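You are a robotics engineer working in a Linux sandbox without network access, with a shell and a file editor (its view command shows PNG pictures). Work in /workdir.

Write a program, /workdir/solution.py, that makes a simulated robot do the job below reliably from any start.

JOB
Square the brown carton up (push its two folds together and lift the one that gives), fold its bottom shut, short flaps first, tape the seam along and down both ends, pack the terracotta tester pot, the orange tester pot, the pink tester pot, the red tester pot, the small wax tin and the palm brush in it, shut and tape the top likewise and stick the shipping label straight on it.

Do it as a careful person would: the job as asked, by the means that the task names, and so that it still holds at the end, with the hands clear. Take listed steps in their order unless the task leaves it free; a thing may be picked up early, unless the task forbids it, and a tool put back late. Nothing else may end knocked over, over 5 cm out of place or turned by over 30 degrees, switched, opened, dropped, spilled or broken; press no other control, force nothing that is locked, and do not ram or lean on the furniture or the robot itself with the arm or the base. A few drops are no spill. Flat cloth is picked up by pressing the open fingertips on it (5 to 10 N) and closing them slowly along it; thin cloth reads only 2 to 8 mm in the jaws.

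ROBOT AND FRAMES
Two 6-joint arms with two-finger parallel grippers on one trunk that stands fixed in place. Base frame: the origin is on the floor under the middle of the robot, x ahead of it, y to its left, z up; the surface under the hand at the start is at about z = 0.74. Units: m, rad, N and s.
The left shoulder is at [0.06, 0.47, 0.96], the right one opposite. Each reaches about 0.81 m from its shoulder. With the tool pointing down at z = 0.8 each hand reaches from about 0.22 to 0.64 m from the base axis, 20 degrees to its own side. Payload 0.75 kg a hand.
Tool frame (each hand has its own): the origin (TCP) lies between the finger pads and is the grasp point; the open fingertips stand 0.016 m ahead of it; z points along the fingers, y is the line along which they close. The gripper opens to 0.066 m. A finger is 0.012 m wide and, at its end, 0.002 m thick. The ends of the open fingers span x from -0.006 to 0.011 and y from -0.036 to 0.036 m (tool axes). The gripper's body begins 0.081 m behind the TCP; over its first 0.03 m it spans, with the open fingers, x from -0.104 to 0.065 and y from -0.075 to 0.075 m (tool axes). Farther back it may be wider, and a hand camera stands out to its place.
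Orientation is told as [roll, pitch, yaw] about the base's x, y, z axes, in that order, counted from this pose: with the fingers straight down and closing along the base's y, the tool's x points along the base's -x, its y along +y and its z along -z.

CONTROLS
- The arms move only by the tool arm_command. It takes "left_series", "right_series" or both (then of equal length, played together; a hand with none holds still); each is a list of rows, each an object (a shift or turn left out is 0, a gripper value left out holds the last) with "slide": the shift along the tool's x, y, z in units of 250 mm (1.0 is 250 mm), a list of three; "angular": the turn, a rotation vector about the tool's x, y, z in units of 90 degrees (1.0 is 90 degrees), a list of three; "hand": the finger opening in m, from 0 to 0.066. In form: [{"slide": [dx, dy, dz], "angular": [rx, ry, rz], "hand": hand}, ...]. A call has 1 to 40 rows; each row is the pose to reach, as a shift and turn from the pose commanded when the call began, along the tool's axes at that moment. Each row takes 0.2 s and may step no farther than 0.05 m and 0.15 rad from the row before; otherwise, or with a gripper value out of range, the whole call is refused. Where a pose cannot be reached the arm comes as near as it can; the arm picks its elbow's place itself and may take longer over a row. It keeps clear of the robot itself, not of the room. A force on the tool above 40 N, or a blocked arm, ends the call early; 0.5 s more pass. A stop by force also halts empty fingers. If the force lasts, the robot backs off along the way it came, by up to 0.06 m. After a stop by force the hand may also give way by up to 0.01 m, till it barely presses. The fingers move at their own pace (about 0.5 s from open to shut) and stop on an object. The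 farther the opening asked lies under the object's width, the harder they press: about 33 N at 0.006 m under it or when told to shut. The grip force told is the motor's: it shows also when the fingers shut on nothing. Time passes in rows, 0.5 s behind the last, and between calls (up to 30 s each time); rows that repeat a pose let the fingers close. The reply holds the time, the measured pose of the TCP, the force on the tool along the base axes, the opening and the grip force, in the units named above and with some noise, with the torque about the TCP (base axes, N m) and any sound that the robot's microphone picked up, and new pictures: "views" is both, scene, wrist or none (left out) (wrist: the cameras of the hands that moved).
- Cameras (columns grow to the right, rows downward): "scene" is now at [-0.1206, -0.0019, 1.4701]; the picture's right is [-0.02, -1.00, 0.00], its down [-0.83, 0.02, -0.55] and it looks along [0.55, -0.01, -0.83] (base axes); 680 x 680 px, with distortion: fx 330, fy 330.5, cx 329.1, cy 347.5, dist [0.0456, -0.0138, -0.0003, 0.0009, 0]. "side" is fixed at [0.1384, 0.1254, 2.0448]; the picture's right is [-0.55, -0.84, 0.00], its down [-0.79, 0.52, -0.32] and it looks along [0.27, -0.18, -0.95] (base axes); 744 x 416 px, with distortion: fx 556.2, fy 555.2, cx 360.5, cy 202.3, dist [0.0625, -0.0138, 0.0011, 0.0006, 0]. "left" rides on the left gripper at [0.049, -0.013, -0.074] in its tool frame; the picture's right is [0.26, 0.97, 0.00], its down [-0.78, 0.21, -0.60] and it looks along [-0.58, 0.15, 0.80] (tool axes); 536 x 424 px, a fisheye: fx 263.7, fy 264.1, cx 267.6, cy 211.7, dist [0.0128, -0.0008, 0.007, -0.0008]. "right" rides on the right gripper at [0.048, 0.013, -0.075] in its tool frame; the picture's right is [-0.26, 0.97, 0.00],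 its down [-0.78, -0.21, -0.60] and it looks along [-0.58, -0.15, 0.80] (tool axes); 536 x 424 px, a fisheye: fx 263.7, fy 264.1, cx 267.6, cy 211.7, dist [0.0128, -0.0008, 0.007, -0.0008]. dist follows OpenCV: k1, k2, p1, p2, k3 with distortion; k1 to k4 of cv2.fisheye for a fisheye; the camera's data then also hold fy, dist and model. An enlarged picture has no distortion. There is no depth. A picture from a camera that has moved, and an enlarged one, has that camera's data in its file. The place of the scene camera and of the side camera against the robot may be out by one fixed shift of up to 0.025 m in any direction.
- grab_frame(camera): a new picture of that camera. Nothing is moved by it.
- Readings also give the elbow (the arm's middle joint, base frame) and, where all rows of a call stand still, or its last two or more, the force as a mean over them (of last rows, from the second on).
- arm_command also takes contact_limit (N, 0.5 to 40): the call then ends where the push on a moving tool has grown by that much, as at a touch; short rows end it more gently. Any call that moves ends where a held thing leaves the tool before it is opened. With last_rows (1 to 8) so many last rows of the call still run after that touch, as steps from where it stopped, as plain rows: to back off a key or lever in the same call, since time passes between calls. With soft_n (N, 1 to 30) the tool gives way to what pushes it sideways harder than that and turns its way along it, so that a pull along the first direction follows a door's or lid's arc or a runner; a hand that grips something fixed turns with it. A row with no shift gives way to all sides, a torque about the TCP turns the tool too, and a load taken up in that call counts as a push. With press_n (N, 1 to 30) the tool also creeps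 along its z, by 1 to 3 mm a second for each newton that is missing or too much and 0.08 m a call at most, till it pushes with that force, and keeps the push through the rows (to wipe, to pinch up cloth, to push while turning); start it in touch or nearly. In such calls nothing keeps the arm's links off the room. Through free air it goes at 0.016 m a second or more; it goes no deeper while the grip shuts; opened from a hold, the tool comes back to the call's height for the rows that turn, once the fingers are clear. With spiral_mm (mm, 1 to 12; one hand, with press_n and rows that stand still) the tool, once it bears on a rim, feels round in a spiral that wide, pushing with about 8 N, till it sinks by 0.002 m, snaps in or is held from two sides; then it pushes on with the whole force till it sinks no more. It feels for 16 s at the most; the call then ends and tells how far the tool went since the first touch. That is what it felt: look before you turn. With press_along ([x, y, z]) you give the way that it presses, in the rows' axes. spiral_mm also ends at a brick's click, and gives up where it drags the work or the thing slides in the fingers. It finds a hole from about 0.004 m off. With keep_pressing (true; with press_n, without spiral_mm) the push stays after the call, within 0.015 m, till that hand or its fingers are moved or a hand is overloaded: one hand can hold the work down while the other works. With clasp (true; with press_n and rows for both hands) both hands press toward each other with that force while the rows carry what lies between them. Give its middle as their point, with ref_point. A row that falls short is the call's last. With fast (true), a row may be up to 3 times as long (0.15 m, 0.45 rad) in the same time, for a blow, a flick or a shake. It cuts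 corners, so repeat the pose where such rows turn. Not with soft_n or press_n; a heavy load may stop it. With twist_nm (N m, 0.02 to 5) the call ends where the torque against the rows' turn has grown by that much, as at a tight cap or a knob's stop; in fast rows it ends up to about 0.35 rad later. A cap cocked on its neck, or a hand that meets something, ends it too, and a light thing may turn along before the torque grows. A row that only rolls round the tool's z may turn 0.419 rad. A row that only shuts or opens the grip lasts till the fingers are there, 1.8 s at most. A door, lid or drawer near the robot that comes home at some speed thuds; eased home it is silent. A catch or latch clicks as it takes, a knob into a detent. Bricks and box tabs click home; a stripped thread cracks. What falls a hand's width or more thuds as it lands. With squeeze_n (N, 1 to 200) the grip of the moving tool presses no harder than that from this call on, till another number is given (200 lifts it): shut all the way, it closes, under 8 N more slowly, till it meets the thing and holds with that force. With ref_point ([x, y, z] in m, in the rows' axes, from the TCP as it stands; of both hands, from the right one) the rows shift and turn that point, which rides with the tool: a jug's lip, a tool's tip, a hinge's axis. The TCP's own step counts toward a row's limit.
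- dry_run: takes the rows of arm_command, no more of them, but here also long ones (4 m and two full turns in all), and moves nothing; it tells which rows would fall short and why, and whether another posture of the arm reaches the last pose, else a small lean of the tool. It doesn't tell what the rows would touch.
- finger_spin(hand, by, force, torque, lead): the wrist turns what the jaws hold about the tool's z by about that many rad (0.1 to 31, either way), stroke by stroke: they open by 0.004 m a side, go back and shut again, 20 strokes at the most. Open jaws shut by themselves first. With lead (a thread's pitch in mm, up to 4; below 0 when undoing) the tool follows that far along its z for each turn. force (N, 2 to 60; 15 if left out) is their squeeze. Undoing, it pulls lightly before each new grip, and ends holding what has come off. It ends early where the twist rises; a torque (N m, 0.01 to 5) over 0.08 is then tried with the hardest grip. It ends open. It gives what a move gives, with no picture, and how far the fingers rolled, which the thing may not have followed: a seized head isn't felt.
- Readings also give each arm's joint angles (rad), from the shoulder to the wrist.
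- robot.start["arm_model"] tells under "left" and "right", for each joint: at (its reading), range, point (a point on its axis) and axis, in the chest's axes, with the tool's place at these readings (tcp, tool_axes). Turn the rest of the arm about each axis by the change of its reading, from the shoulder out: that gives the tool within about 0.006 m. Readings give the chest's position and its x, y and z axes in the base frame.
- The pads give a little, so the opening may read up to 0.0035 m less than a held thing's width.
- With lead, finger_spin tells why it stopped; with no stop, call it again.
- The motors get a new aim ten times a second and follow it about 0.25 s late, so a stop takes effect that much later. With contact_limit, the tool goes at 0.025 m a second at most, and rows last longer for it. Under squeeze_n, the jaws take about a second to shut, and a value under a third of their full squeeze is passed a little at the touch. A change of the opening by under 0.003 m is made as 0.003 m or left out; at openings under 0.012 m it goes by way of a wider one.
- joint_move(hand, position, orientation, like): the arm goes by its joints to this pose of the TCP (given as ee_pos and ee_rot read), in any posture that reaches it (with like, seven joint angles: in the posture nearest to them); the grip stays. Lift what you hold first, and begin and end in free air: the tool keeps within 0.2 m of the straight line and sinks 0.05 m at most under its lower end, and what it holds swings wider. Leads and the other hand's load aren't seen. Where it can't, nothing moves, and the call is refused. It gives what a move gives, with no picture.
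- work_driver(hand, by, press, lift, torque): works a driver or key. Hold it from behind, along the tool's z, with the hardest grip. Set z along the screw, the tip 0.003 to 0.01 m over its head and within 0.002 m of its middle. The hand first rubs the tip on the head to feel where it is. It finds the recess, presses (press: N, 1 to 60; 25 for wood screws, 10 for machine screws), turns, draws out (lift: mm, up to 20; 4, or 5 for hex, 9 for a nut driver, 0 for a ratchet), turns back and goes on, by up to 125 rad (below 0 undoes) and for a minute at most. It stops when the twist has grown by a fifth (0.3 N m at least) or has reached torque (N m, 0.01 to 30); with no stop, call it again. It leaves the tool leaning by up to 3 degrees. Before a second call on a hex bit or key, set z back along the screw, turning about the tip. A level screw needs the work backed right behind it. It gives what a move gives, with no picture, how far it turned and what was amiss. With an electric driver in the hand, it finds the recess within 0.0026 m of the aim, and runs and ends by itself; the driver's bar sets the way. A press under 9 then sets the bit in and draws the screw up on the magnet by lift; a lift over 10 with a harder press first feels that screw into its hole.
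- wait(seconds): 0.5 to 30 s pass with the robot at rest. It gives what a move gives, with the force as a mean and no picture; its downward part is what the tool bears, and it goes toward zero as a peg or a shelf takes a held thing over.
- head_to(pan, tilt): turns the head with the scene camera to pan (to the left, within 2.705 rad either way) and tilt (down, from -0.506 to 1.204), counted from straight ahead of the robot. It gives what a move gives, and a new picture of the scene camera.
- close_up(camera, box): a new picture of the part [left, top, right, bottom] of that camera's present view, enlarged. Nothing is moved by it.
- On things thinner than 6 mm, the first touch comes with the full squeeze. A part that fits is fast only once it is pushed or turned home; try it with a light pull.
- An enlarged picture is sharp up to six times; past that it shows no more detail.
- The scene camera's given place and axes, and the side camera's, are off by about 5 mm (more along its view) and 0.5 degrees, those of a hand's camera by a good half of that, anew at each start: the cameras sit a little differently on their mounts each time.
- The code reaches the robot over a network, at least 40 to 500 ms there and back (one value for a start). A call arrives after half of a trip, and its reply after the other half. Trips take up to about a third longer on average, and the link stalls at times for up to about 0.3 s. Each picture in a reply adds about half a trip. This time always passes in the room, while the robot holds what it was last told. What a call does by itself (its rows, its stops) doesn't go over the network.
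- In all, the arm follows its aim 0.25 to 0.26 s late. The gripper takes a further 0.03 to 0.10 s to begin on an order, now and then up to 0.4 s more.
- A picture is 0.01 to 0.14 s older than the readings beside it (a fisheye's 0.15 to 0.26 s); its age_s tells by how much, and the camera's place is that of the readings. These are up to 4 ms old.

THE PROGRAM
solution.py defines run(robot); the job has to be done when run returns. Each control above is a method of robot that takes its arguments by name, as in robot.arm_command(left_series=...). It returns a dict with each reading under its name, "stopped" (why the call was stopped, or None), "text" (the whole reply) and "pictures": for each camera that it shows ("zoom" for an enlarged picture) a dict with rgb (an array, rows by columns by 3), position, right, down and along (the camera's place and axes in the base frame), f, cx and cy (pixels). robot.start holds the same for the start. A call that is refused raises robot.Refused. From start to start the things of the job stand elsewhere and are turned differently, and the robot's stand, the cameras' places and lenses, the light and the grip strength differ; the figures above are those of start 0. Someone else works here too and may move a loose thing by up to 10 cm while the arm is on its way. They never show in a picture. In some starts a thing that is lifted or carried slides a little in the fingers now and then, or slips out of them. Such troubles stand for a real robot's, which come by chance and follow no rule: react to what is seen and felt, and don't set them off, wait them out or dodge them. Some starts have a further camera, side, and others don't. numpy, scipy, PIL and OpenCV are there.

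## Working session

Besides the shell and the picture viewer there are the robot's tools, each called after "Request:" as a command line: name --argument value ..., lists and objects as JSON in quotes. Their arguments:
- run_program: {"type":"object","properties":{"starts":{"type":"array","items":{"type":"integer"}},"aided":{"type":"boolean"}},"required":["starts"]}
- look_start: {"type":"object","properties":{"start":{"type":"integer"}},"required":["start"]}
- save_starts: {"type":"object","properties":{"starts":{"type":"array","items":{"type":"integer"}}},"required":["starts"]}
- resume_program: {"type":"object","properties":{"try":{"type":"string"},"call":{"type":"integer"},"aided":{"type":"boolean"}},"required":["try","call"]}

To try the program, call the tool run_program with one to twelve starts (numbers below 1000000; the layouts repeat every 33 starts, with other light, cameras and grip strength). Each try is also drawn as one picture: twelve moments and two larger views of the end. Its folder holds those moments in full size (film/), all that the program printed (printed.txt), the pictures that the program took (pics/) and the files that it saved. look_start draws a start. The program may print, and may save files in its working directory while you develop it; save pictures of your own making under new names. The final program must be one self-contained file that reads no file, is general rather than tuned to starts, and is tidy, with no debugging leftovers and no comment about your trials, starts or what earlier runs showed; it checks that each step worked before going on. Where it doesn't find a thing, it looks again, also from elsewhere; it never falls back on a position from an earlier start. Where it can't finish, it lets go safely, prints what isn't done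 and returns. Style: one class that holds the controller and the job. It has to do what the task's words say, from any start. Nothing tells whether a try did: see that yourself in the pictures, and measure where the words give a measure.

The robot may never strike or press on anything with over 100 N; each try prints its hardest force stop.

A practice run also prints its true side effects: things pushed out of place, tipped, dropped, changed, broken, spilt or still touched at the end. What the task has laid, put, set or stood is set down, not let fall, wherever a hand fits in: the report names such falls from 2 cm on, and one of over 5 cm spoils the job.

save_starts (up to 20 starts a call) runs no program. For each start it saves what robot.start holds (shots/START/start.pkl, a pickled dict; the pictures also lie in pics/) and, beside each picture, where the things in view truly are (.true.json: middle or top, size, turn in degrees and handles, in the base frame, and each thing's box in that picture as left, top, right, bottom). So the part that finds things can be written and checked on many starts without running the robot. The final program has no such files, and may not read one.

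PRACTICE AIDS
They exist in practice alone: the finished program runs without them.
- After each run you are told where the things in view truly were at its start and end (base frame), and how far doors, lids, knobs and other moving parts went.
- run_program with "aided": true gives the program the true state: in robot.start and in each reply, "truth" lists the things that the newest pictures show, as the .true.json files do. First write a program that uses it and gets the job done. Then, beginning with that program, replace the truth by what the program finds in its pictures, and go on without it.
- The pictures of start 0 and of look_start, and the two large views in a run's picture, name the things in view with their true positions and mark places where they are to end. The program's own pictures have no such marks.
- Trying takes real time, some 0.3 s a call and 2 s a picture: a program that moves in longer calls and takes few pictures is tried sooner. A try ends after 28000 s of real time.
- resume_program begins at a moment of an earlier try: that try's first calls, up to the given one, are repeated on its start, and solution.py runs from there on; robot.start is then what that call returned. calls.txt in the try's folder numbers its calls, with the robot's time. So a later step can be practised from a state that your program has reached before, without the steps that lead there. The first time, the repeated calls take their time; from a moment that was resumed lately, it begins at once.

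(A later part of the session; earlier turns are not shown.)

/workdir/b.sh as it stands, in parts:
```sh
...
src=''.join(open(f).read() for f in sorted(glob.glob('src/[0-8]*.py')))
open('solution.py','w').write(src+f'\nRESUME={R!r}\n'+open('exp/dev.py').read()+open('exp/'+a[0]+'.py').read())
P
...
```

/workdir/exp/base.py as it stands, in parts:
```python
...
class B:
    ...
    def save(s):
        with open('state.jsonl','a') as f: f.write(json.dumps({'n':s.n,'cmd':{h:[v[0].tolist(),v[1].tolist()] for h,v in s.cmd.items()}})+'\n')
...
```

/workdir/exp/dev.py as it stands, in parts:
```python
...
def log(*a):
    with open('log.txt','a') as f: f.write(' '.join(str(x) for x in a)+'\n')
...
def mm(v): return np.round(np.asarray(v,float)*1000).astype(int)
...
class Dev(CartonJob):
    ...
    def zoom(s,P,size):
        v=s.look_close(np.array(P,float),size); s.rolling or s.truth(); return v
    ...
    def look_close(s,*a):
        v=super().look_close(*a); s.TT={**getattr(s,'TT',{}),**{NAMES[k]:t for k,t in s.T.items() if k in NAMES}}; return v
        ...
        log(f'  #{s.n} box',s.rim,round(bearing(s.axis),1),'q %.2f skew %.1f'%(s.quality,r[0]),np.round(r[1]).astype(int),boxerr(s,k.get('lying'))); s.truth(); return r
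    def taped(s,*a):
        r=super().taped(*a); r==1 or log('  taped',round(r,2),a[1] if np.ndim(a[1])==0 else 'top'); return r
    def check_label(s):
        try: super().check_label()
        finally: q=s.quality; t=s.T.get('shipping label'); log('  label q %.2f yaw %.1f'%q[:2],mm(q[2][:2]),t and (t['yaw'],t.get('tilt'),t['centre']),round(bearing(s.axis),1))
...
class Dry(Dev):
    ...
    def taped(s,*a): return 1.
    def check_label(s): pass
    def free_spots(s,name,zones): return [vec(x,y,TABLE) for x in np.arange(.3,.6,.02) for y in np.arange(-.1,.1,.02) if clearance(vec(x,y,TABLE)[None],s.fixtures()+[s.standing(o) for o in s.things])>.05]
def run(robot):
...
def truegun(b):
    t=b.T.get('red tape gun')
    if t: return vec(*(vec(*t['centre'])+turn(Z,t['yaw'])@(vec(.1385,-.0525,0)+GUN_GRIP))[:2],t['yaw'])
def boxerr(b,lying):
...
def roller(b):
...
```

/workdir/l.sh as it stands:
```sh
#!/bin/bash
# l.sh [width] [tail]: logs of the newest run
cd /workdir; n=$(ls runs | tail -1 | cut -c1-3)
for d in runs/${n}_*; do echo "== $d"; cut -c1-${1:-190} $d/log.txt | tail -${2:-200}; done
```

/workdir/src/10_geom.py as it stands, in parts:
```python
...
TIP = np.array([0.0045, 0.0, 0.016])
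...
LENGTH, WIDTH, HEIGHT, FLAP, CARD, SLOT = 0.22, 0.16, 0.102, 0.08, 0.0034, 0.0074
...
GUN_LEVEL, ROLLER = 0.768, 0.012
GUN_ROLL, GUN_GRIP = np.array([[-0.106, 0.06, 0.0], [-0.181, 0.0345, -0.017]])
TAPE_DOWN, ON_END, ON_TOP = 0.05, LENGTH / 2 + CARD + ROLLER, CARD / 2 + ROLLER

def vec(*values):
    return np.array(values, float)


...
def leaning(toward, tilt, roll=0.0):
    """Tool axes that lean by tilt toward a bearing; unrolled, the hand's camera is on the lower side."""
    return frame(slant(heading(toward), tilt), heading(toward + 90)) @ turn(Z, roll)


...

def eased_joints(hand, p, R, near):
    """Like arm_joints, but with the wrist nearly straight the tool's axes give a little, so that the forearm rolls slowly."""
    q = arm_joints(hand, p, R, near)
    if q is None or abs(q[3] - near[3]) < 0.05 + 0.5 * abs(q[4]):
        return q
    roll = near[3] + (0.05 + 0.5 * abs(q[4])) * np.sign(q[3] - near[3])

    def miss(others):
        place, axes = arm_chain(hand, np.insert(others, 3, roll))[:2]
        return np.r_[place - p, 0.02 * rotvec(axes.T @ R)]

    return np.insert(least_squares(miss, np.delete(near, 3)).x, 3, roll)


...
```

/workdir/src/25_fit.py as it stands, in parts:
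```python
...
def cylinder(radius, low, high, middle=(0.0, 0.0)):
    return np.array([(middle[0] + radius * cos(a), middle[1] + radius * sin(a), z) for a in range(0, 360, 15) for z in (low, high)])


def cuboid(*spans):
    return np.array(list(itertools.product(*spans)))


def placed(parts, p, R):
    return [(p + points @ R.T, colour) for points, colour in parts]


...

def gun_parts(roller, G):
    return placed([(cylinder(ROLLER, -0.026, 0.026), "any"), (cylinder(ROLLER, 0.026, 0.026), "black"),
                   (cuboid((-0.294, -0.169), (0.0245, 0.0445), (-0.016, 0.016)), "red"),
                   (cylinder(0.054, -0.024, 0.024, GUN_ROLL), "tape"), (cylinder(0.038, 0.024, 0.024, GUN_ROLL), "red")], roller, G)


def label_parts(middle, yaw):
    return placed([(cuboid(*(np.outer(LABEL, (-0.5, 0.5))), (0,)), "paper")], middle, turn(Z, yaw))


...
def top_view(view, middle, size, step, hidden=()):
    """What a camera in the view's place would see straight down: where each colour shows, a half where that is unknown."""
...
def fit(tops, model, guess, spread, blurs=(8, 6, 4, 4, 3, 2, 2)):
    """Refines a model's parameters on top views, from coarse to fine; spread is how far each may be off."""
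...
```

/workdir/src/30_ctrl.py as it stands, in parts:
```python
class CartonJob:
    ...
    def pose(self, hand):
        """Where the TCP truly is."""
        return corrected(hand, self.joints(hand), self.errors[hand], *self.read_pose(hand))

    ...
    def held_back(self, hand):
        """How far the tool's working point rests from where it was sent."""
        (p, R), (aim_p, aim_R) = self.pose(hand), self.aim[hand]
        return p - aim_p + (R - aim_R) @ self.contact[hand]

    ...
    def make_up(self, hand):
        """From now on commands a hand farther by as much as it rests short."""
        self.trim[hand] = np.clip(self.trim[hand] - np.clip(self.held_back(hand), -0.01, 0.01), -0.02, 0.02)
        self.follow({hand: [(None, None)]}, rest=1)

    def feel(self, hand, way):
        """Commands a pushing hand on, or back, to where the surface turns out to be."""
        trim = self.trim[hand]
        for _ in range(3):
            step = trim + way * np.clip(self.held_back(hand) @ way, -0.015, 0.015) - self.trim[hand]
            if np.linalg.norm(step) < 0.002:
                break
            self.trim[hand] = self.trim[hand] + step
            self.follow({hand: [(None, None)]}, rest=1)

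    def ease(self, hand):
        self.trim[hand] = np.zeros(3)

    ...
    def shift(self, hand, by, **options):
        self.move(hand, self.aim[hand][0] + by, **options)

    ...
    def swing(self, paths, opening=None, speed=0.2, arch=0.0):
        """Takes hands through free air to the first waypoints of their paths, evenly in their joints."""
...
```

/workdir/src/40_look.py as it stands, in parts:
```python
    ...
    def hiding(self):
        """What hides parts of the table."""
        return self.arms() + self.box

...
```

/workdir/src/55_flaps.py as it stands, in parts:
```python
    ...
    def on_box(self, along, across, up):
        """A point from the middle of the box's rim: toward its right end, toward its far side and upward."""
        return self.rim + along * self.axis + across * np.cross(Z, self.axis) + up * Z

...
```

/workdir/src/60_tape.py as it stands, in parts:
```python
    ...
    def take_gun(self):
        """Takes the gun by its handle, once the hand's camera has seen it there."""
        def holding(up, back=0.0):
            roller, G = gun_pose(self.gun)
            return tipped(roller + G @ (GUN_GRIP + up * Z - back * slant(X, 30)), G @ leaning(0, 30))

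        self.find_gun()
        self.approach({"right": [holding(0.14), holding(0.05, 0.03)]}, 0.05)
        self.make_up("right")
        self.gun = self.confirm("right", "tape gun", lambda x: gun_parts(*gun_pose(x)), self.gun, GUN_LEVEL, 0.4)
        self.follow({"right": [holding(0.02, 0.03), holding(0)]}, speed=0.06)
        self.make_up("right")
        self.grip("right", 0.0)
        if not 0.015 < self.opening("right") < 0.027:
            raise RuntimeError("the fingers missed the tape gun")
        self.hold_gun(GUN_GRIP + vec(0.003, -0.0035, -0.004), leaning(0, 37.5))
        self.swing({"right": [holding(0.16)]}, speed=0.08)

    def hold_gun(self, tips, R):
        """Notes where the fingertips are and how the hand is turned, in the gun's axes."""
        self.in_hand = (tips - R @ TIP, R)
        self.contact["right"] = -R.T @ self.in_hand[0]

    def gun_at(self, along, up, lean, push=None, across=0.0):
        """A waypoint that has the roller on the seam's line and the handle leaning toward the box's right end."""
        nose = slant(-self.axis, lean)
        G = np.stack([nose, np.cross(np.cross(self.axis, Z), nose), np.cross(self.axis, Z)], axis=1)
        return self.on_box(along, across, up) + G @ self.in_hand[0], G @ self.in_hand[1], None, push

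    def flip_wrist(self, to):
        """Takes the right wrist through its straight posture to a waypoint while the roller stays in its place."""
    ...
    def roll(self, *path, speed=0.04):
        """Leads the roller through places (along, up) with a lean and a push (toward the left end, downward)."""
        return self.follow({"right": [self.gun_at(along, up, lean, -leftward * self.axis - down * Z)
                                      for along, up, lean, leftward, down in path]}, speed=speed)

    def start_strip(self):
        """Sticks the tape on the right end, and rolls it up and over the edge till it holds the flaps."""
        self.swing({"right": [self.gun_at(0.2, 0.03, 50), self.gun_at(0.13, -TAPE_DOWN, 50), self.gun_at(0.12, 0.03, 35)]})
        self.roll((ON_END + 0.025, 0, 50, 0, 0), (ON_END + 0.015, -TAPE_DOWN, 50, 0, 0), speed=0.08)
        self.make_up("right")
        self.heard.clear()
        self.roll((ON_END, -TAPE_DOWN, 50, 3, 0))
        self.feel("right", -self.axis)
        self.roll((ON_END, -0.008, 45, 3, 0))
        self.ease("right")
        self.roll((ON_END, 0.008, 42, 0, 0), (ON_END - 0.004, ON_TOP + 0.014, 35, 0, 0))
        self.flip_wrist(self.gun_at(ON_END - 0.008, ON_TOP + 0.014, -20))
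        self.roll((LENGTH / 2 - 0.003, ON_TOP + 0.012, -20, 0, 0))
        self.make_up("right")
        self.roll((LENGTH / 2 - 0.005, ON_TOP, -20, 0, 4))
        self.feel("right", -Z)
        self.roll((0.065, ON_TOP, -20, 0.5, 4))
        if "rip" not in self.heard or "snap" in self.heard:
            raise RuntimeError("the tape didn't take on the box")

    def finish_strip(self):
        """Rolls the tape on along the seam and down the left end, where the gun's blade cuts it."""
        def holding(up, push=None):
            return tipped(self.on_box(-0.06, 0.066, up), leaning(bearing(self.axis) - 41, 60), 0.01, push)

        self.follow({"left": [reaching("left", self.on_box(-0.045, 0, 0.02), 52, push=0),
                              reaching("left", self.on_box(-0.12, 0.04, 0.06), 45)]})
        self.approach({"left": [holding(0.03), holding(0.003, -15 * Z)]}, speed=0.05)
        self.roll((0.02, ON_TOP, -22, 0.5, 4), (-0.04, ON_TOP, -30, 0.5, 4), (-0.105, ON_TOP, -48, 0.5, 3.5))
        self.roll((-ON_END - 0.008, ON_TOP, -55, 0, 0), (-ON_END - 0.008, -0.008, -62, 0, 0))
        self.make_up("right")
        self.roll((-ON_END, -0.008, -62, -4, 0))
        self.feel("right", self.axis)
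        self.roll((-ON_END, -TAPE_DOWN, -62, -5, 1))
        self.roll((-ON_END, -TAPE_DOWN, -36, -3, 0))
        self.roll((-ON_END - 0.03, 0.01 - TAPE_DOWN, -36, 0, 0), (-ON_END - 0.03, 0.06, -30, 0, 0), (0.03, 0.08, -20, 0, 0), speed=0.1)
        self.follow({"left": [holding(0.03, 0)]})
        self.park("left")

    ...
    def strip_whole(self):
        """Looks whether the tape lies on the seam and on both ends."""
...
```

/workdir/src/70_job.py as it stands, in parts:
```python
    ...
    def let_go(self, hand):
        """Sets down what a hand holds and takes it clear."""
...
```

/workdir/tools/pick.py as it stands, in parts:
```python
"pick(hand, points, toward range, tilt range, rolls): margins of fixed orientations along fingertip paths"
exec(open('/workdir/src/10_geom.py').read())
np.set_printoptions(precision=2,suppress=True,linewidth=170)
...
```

```bash
cd /workdir; ./l.sh 420 60 | grep -v "^  @" | paste -sd' ' | sed -E 's/ (depth|forward|back|aside|hop|touch|lean [0-9]+  |away)/\n\1/g; s/box 0 //g'; python3 - <<'P'
from PIL import Image
import glob
f=sorted(glob.glob('runs/095_start9/pics/*zoom.png'))[-1]
Image.open(f).crop((130,280,530,620)).save('tmp/m.png')
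P
```

```text
== runs/095_start9   #573 [98  0 37] true [98 12 36] ax [-2 -1] lean 21 rot [ 1  2 -1] F [ 4  8 -4] o22.0   #575 [100  -1  17] true [98 12 36] ax [-2 -1] lean 21 rot [ 1  3 -1] F [-5 -6 -6] o22.0
depth 0   #577 [103   2  14] true [102   1  14] ax [1 0] lean 20 rot [-1  0  0] F [-1  1  1] o22.0
depth 2   #579 [102   4  14] true [103   4  13] ax [0 0] lean 20 rot [0 0 0] F [-1  1  2] o22.0
depth 4   #581 [102   5  13] true [102   4  14] ax [0 0] lean 21 rot [-1  0  0] F [0 1 3] o22.0
depth 6   #583 [102   6  13] true [101   5  14] ax [0 0] lean 21 rot [-1  0  0] F [1 1 4] o22.0
forward   #585 [86  6 13] true [85  4 13] ax [0 0] lean 21 rot [ 0 -1  0] F [5 6 0] o22.0 rip
back 8   #587 [90  3 12] true [89  3 13] ax [1 0] lean 21 rot [-1  0  0] F [-4 -6 -1] o22.0
forward   #589 [77  5 12] true [74  2 15] ax [1 0] lean 22 rot [-1 -1 -1] F [ 5  7 -3] o22.0
aside 7   #591 [73 10 13] true [72  9 13] ax [1 0] lean 21 rot [-1  0 -1] F [-2 -8 -4] o22.0
aside 14   #593 [70 18 12] true [68 17 13] ax [1 0] lean 21 rot [-1  0  0] F [-1 -7 -2] o22.0
aside 0   #595 [63  7 13] true [60  5 14] ax [0 0] lean 22 rot [ 0 -1 -1] F [3 7 0] o22.0
hop   #598 [32 -2 22] true [31 -4 22] ax [1 1] lean 20 rot [-1 -1  0] F [ 4 10 -4] o22.0
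touch   #600 [30  4 13] true [28  3 14] ax [1 0] lean 21 rot [-1  0 -1] F [0 0 5] o22.0 rip
lean 28   #602 [24  2 11] true [21  2 13] ax [1 0] lean 30 rot [-1  0 -1] F [-1 -2  2] o22.0
lean 34   #604 [23  2 10] true [23  1 12] ax [1 0] lean 35 rot [-1  0  0] F [-4 -5 -1] o22.0
lean 40   #606 [22  4  9] true [20  1 13] ax [1 0] lean 41 rot [-1 -1 -1] F [-3 -4  1] o22.0
away   #609 [202   2  89] true [200  -1  91] ax [2 0] lean 21 rot [-2  0 -1] F [-6 -7 -7] o22.0 snap end #609 t=1371 real=108
```

View /workdir/tmp/m.png

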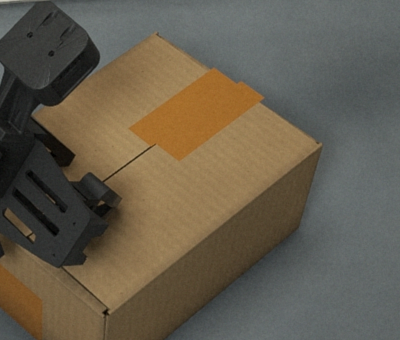

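```bash
cd /workdir
python3 - <<'P'
from tools.ed import *
cut('src/25_fit.py','def gun_parts(roller, G):','def label_parts','''def gun_parts(roller, G):
    run = np.array([(x, y, z) for x, y in ((-0.057, 0.082), (-0.011, -0.005)) for z in (-0.024, 0.024)])
    return placed([(cuboid((-0.294, -0.169), (0.0245, 0.0445), (-0.016, 0.016)), "red"),
                   (np.r_[cylinder(ROLLER, -0.026, 0.026), cuboid((-0.0145,), (0.0245,), (-0.026, 0.026))], "any"), (run, "tape"),
                   (cylinder(ROLLER, -0.024, 0.024), "tape"), (cylinder(ROLLER, 0.026, 0.026), "black"),
                   (cylinder(0.054, -0.024, 0.024, GUN_ROLL), "tape"), (cylinder(0.038, 0.024, 0.024, GUN_ROLL), "red")], roller, G)


''')
sub('src/60_tape.py','''        self.hold_gun(GUN_GRIP + vec(0.003, -0.0035, -0.004), leaning(0, 37.5))''','''        self.hold_gun(GUN_HELD)''')
cut('src/60_tape.py','    def hold_gun(self, tips, R):','    def gun_at','''    def hold_gun(self, hold):
        """Notes the hand's pose in the gun's axes, from its tilt and the fingertips' shift."""
        R = leaning(0, hold[0])
        self.in_hand = (GUN_GRIP + hold[1:] - R @ TIP, R)
        self.contact["right"] = -R.T @ self.in_hand[0]

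    def measure_gun(self):
        """Sees how the gun has settled in the fingers."""
        def model(hold):
            G = R @ leaning(0, hold[0]).T
            return gun_parts(p + R @ TIP - G @ (GUN_GRIP + hold[1:]), G)

        p, R = self.pose("right")
        middle = p + R @ self.contact["right"] / 2
        top = top_view(self.look_close(middle, 0.45), middle, 0.45, 0.001, self.hiding())
        hold, quality = fit([top], model, GUN_HELD, (12, 0.01, 0.004, 0.002), (24, 16, 12, 8, 6, 4, 3, 2, 2))
        self.quality = (quality, hold)
        if quality < 0.5:
            raise RuntimeError("the tape gun isn't in the hand as it should be")
        self.hold_gun(hold)
        if np.abs((hold - GUN_HELD) / (15, 0.025, 0.015, 0.015)).max() > 1:
            raise RuntimeError("the tape gun slid in the fingers")

''')
cut('src/60_tape.py','    def start_strip(self):','    def finish_strip','''    def roll_on(self, way, most, *path):
        """Like roll; at each place it makes up, by most in all, for where the surface turns out to be."""
        start, change = self.trim["right"], 0.0
        for place in path:
            self.roll(place)
            change = np.clip(change + self.held_back("right") @ way, -most, most)
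            self.trim["right"] = start + change * way

    def start_strip(self):
        """Sticks the tape on the right end, and rolls it up and over the edge till it holds the flaps."""
        self.swing({"right": [self.gun_at(0.2, 0.03, 52), self.gun_at(0.13, -TAPE_DOWN, 52), self.gun_at(0.12, 0.03, 35)]})
        self.roll((0.17, 0.015, 52, 0, 0), speed=0.08)
        self.measure_gun()
        self.roll((ON_END + 0.025, 0, 52, 0, 0), (ON_END + 0.012, -TAPE_DOWN - 0.004, 52, 0, 0), speed=0.08)
        self.make_up("right")
        self.heard.clear()
        self.roll_on(-self.axis, 0.015, *((ON_END, up - TAPE_DOWN, 54 + 150 * up, 3, 0) for up in (0.004, 0.012, 0.022)))
        self.heard = [sound for sound in self.heard if sound != "snap"]
        self.roll((ON_END, -0.003, 60, 3, 0))
        self.ease("right")
        self.roll((ON_END + 0.003, 0.012, 52, 0, 0), (ON_END - 0.004, ON_TOP + 0.016, 35, 0, 0))
        self.flip_wrist(self.gun_at(ON_END - 0.008, ON_TOP + 0.016, -20))
        self.roll((LENGTH / 2 - 0.001, ON_TOP + 0.012, -20, 0, 0))
        self.make_up("right")
        self.roll_on(-Z, 0.015, *((along, ON_TOP, -20, 0.5, 4) for along in (0.104, 0.097, 0.085, 0.065)))
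        if "rip" not in self.heard or "snap" in self.heard:
            raise RuntimeError("the tape didn't take on the box")

''')
sub('src/60_tape.py','''        self.roll((0.02, ON_TOP, -22, 0.5, 4), (-0.04, ON_TOP, -30, 0.5, 4), (-0.105, ON_TOP, -48, 0.5, 3.5))
''','''        self.roll_on(-Z, 0.008, (0.02, ON_TOP, -22, 0.5, 4), (-0.04, ON_TOP, -26, 0.5, 4), (-0.08, ON_TOP, -32, 0.5, 4))
        self.roll((-0.106, ON_TOP, -36, 0.5, 3.5))
''','''        self.roll((-ON_END - 0.008, ON_TOP, -55, 0, 0), (-ON_END - 0.008, -0.008, -62, 0, 0))
        self.make_up("right")
        self.roll((-ON_END, -0.008, -62, -4, 0))
        self.feel("right", self.axis)
        self.roll((-ON_END, -TAPE_DOWN, -62, -5, 1))
''','''        self.ease("right")
        self.roll((-ON_END - 0.008, ON_TOP + 0.006, -50, 0, 0), (-ON_END - 0.012, -0.006, -62, 0, 0))
        self.make_up("right")
        self.roll_on(self.axis, 0.01, *((-ON_END, -down, -62, -4, 1) for down in (0.012, 0.02, 0.032, TAPE_DOWN)))
''')
cut('src/30_ctrl.py','    def feel(self, hand, way):','    def ease','')
sub('src/10_geom.py','TAPE_DOWN, ON_END','GUN_HELD = np.array([34.0, 0.003, -0.0035, -0.004])\nTAPE_DOWN, ON_END')
sub('exp/dev.py',"    def taped(s,*a):\n        r=","""    def measure_gun(s):
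        try: super().measure_gun()
        finally: log('  hold q %.2f'%s.quality[0],round(s.quality[1][0],1),mm(s.quality[1][1:])); roller(s)
    def taped(s,*a):
        r=""","    def check_label(s): pass","    def check_label(s): pass\n    measure_gun=check_label","vec(.1385,-.0525,0)+GUN_GRIP","vec(.142,-.050,0)+GUN_GRIP")
P
cat > exp/e64.py <<'P'
def script(b):
    b.rolling=True; b.watch=(b.on_box(.0,0,.04),.7); b.heard.clear(); b.hold_gun(GUN_HELD)
    b.start_strip(); b.finish_strip(); b.rolling=False; b.watch=None
    b.let_go('right'); log(b.strip_whole())
P
./b.sh e64 89_5 208; ./b.sh e64 89_9 568
```

```text
runs/089_start5 208
DRY #241: hands 25 mm apart [('left', [-113, -21, -100]), ('right', [27, -57, -51])]
DRY t=134 ok
runs/089_start9 568
DRY #601: hands 17 mm apart [('left', [-113, -21, -100]), ('right', [19, -58, -59])]
DRY t=130 ok
```

```bash
cd /workdir && wc -l src/*.py exp/dev.py && cat b.sh l.sh
```

```text
   306 src/10_geom.py
   171 src/20_see.py
   176 src/25_fit.py
   212 src/30_ctrl.py
   179 src/40_look.py
    87 src/45_carry.py
   169 src/50_square.py
    67 src/55_flaps.py
   171 src/60_tape.py
    75 src/65_pack.py
   120 src/70_job.py
   147 exp/dev.py
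  1880 total
#!/bin/bash
# b.sh expfile [run[_startN] call]
cd /workdir
python3 - "$@" <<'P'
import sys,pickle,glob
a=sys.argv[1:]; R=None
if len(a)>1:
    r=a[1].split('_'); d=glob.glob(f'runs/{int(r[0]):03d}_'+('start'+r[1] if len(r)>1 else '*'))[0]; n=int(a[2])
    with open(d+'/state.pk','rb') as f:
        while True:
            try: k,s=pickle.load(f)
            except EOFError: break
            if k==n: R=s
    assert R; print(d,n)
src=''.join(open(f).read() for f in sorted(glob.glob('src/[0-8]*.py')))
open('solution.py','w').write(src+f'\nRESUME={R!r}\n'+open('exp/dev.py').read()+open('exp/'+a[0]+'.py').read())
P
[ -n "$2" ] && python3 tools/dry.py
#!/bin/bash
# l.sh [width] [tail]: logs of the newest run
cd /workdir; n=$(ls runs | tail -1 | cut -c1-3)
for d in runs/${n}_*; do echo "== $d"; cut -c1-${1:-190} $d/log.txt | tail -${2:-200}; done
```

```bash
cd /workdir && cat src/60_tape.py
```

```text
    # ------------------------------------------------------------------ taping

    def hold_seam(self):
        """The left hand takes the shut flaps over from the right one, and they walk along till it is near the middle."""
        def left(along, up, push=None, tilt=52):
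            return reaching("left", self.on_box(along, 0, up), tilt, 0.05, push)

        right = self.over_seam
        self.follow({"left": [left(-0.15, 0.04, tilt=80), left(-0.13, 0.04, tilt=58), left(-0.085, 0.012)]}, speed=0.08)
        self.follow({"left": [left(-0.085, 0.003, -8 * Z)]}, speed=0.03)
        self.follow({"right": [right(-0.01, 0.015, 0), right(0.06, 0.015), right(0.06, 0.003, -8 * Z)]}, speed=0.08)
        self.follow({"left": [left(-0.085, 0.015, 0), left(-0.04, 0.015), left(-0.04, 0.003, -12 * Z)]}, speed=0.08)
        self.follow({"right": [right(0.06, 0.02, 0), right(0.16, 0.1)]})

    def take_gun(self):
        """Takes the gun by its handle, once the hand's camera has seen it there."""
        def holding(up, back=0.0):
            roller, G = gun_pose(self.gun)
            return tipped(roller + G @ (GUN_GRIP + up * Z - back * slant(X, 30)), G @ leaning(0, 30))

        self.find_gun()
        self.approach({"right": [holding(0.14), holding(0.05, 0.03)]}, 0.05)
        self.make_up("right")
        self.gun = self.confirm("right", "tape gun", lambda x: gun_parts(*gun_pose(x)), self.gun, GUN_LEVEL, 0.4)
        self.follow({"right": [holding(0.02, 0.03), holding(0)]}, speed=0.06)
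        self.make_up("right")
        self.grip("right", 0.0)
        if not 0.015 < self.opening("right") < 0.027:
            raise RuntimeError("the fingers missed the tape gun")
        self.hold_gun(GUN_HELD)
        self.swing({"right": [holding(0.16)]}, speed=0.08)

    def hold_gun(self, hold):
        """Notes the hand's pose in the gun's axes, from its tilt and the fingertips' shift."""
        R = leaning(0, hold[0])
        self.in_hand = (GUN_GRIP + hold[1:] - R @ TIP, R)
        self.contact["right"] = -R.T @ self.in_hand[0]

    def measure_gun(self):
        """Sees how the gun has settled in the fingers."""
        def model(hold):
            G = R @ leaning(0, hold[0]).T
            return gun_parts(p + R @ TIP - G @ (GUN_GRIP + hold[1:]), G)

        p, R = self.pose("right")
        middle = p + R @ self.contact["right"] / 2
        top = top_view(self.look_close(middle, 0.45), middle, 0.45, 0.001, self.hiding())
        hold, quality = fit([top], model, GUN_HELD, (12, 0.01, 0.004, 0.002), (24, 16, 12, 8, 6, 4, 3, 2, 2))
        self.quality = (quality, hold)
        if quality < 0.5:
            raise RuntimeError("the tape gun isn't in the hand as it should be")
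        self.hold_gun(hold)
        if np.abs((hold - GUN_HELD) / (15, 0.025, 0.015, 0.015)).max() > 1:
            raise RuntimeError("the tape gun slid in the fingers")

    def gun_at(self, along, up, lean, push=None, across=0.0):
        """A waypoint that has the roller on the seam's line and the handle leaning toward the box's right end."""
        nose = slant(-self.axis, lean)
        G = np.stack([nose, np.cross(np.cross(self.axis, Z), nose), np.cross(self.axis, Z)], axis=1)
        return self.on_box(along, across, up) + G @ self.in_hand[0], G @ self.in_hand[1], None, push

    def flip_wrist(self, to):
        """Takes the right wrist through its straight posture to a waypoint while the roller stays in its place."""
        start, roller = self.q["right"], self.contact["right"]
        end = next(q for q in self.postures("right", *to[:2]) if q[4] * start[4] < 0)
        places = [p + R @ roller for p, R in (self.aim["right"], to[:2])]
        steps, q = [], start
        for t in np.linspace(0, 1, 25)[1:]:
            wrist = (start + t * (end - start))[3:]

            def miss(arm):
                p, R = self.pose_at("right", np.r_[arm, wrist])
                return p + R @ roller - places[0] - t * (places[1] - places[0])

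            q = np.r_[least_squares(miss, q[:3]).x, wrist]
            steps.append(q)
        self.lead_joints("right", steps, spin=0.3)

    def roll(self, *path, speed=0.04):
        """Leads the roller through places (along, up) with a lean and a push (toward the left end, downward)."""
        return self.follow({"right": [self.gun_at(along, up, lean, -leftward * self.axis - down * Z)
                                      for along, up, lean, leftward, down in path]}, speed=speed)

    def roll_on(self, way, most, *path):
        """Like roll; at each place it makes up, by most in all, for where the surface turns out to be."""
        start, change = self.trim["right"], 0.0
        for place in path:
            self.roll(place)
            change = np.clip(change + self.held_back("right") @ way, -most, most)
            self.trim["right"] = start + change * way

    def start_strip(self):
        """Sticks the tape on the right end, and rolls it up and over the edge till it holds the flaps."""
        self.swing({"right": [self.gun_at(0.2, 0.03, 52), self.gun_at(0.13, -TAPE_DOWN, 52), self.gun_at(0.12, 0.03, 35)]})
        self.roll((0.17, 0.015, 52, 0, 0), speed=0.08)
        self.measure_gun()
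        self.roll((ON_END + 0.025, 0, 52, 0, 0), (ON_END + 0.012, -TAPE_DOWN - 0.004, 52, 0, 0), speed=0.08)
        self.make_up("right")
        self.heard.clear()
        self.roll_on(-self.axis, 0.015, *((ON_END, up - TAPE_DOWN, 54 + 150 * up, 3, 0) for up in (0.004, 0.012, 0.022)))
        self.heard = [sound for sound in self.heard if sound != "snap"]
        self.roll((ON_END, -0.003, 60, 3, 0))
        self.ease("right")
        self.roll((ON_END + 0.003, 0.012, 52, 0, 0), (ON_END - 0.004, ON_TOP + 0.016, 35, 0, 0))
        self.flip_wrist(self.gun_at(ON_END - 0.008, ON_TOP + 0.016, -20))
        self.roll((LENGTH / 2 - 0.001, ON_TOP + 0.012, -20, 0, 0))
        self.make_up("right")
        self.roll_on(-Z, 0.015, *((along, ON_TOP, -20, 0.5, 4) for along in (0.104, 0.097, 0.085, 0.065)))
        if "rip" not in self.heard or "snap" in self.heard:
            raise RuntimeError("the tape didn't take on the box")

    def finish_strip(self):
        """Rolls the tape on along the seam and down the left end, where the gun's blade cuts it."""
        def holding(up, push=None):
            return tipped(self.on_box(-0.06, 0.066, up), leaning(bearing(self.axis) - 41, 60), 0.01, push)

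        self.follow({"left": [reaching("left", self.on_box(-0.045, 0, 0.02), 52, push=0),
                              reaching("left", self.on_box(-0.12, 0.04, 0.06), 45)]})
        self.approach({"left": [holding(0.03), holding(0.003, -15 * Z)]}, speed=0.05)
        self.roll_on(-Z, 0.008, (0.02, ON_TOP, -22, 0.5, 4), (-0.04, ON_TOP, -26, 0.5, 4), (-0.08, ON_TOP, -32, 0.5, 4))
        self.roll((-0.106, ON_TOP, -36, 0.5, 3.5))
        self.ease("right")
        self.roll((-ON_END - 0.008, ON_TOP + 0.006, -50, 0, 0), (-ON_END - 0.012, -0.006, -62, 0, 0))
        self.make_up("right")
        self.roll_on(self.axis, 0.01, *((-ON_END, -down, -62, -4, 1) for down in (0.012, 0.02, 0.032, TAPE_DOWN)))
        self.roll((-ON_END, -TAPE_DOWN, -36, -3, 0))
        self.roll((-ON_END - 0.03, 0.01 - TAPE_DOWN, -36, 0, 0), (-ON_END - 0.03, 0.06, -30, 0, 0), (0.03, 0.08, -20, 0, 0), speed=0.1)
        self.follow({"left": [holding(0.03, 0)]})
        self.park("left")

    def raise_gun(self):
        """Takes the gun from wherever it is at the box to above its right end."""
        p, R = self.aim["right"]
        roller = p + R @ self.contact["right"]
        self.ease("right")
        self.move("right", p + max(self.rim[2] + 0.06 - roller[2], 0) * Z, push=0, speed=0.08)
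        if R @ self.in_hand[1].T[:, 0] @ self.axis > 0:
            self.roll((0.06, 0.08, -20, 0, 0), speed=0.1)
            self.flip_wrist(self.gun_at(0.08, 0.08, 25))
        self.roll((0.2, 0.06, 40, 0, 0), speed=0.15)

    def put_gun_back(self):
        roller, G = gun_pose(self.gun)
        p, R = roller + G @ self.in_hand[0], G @ self.in_hand[1]
        self.swing({"right": [(p + 0.16 * Z, R)]})
        self.swing({"right": [(p + 0.03 * Z, R), (p, R)]}, speed=0.1)
        self.contact["right"] = TIP
        self.make_up("right")
        self.move("right", p - 0.002 * Z, speed=0.03)
        self.grip("right", 0.05)
        self.in_hand = None
        self.ease("right")
        self.move("right", p + 0.015 * Z - 0.03 * R[:, 2])
        self.swing({"right": [(p + 0.16 * Z, R)]})

    def taped(self, view, along, up):
        """The share of places on the seam's line where the colour is warmer than that of the card beside them."""
        points = [[self.on_box(a, across, u) for across in (-0.045, -0.008, 0.008, 0.045)] for a, u in np.broadcast(along, up)]
        tone = sample(smooth(view), project(view, points)) / view["table"]
        warm = (tone[..., 0] - tone[..., 2]) / tone.sum(axis=-1)
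        return np.mean(warm[:, 1:3].min(axis=1) > warm[:, ::3].min(axis=1) + 0.06)

    def strip_whole(self):
        """Looks whether the tape lies on the seam and on both ends."""
        end, down = LENGTH / 2 + CARD, np.linspace(-0.008, -0.03, 8)
        self.swing({"right": [looking(self.on_box(end, 0, -0.02), bearing(self.axis) + 180, 42, 0.19)]}, OPEN)
        right = self.taped(self.look("right"), end, down)
        self.park()
        view = self.look_close(self.rim, 0.36)
        return min(right, self.taped(view, np.linspace(-0.1, 0.1, 30), 0.003), self.taped(view, -end, down)) > 0.8
```

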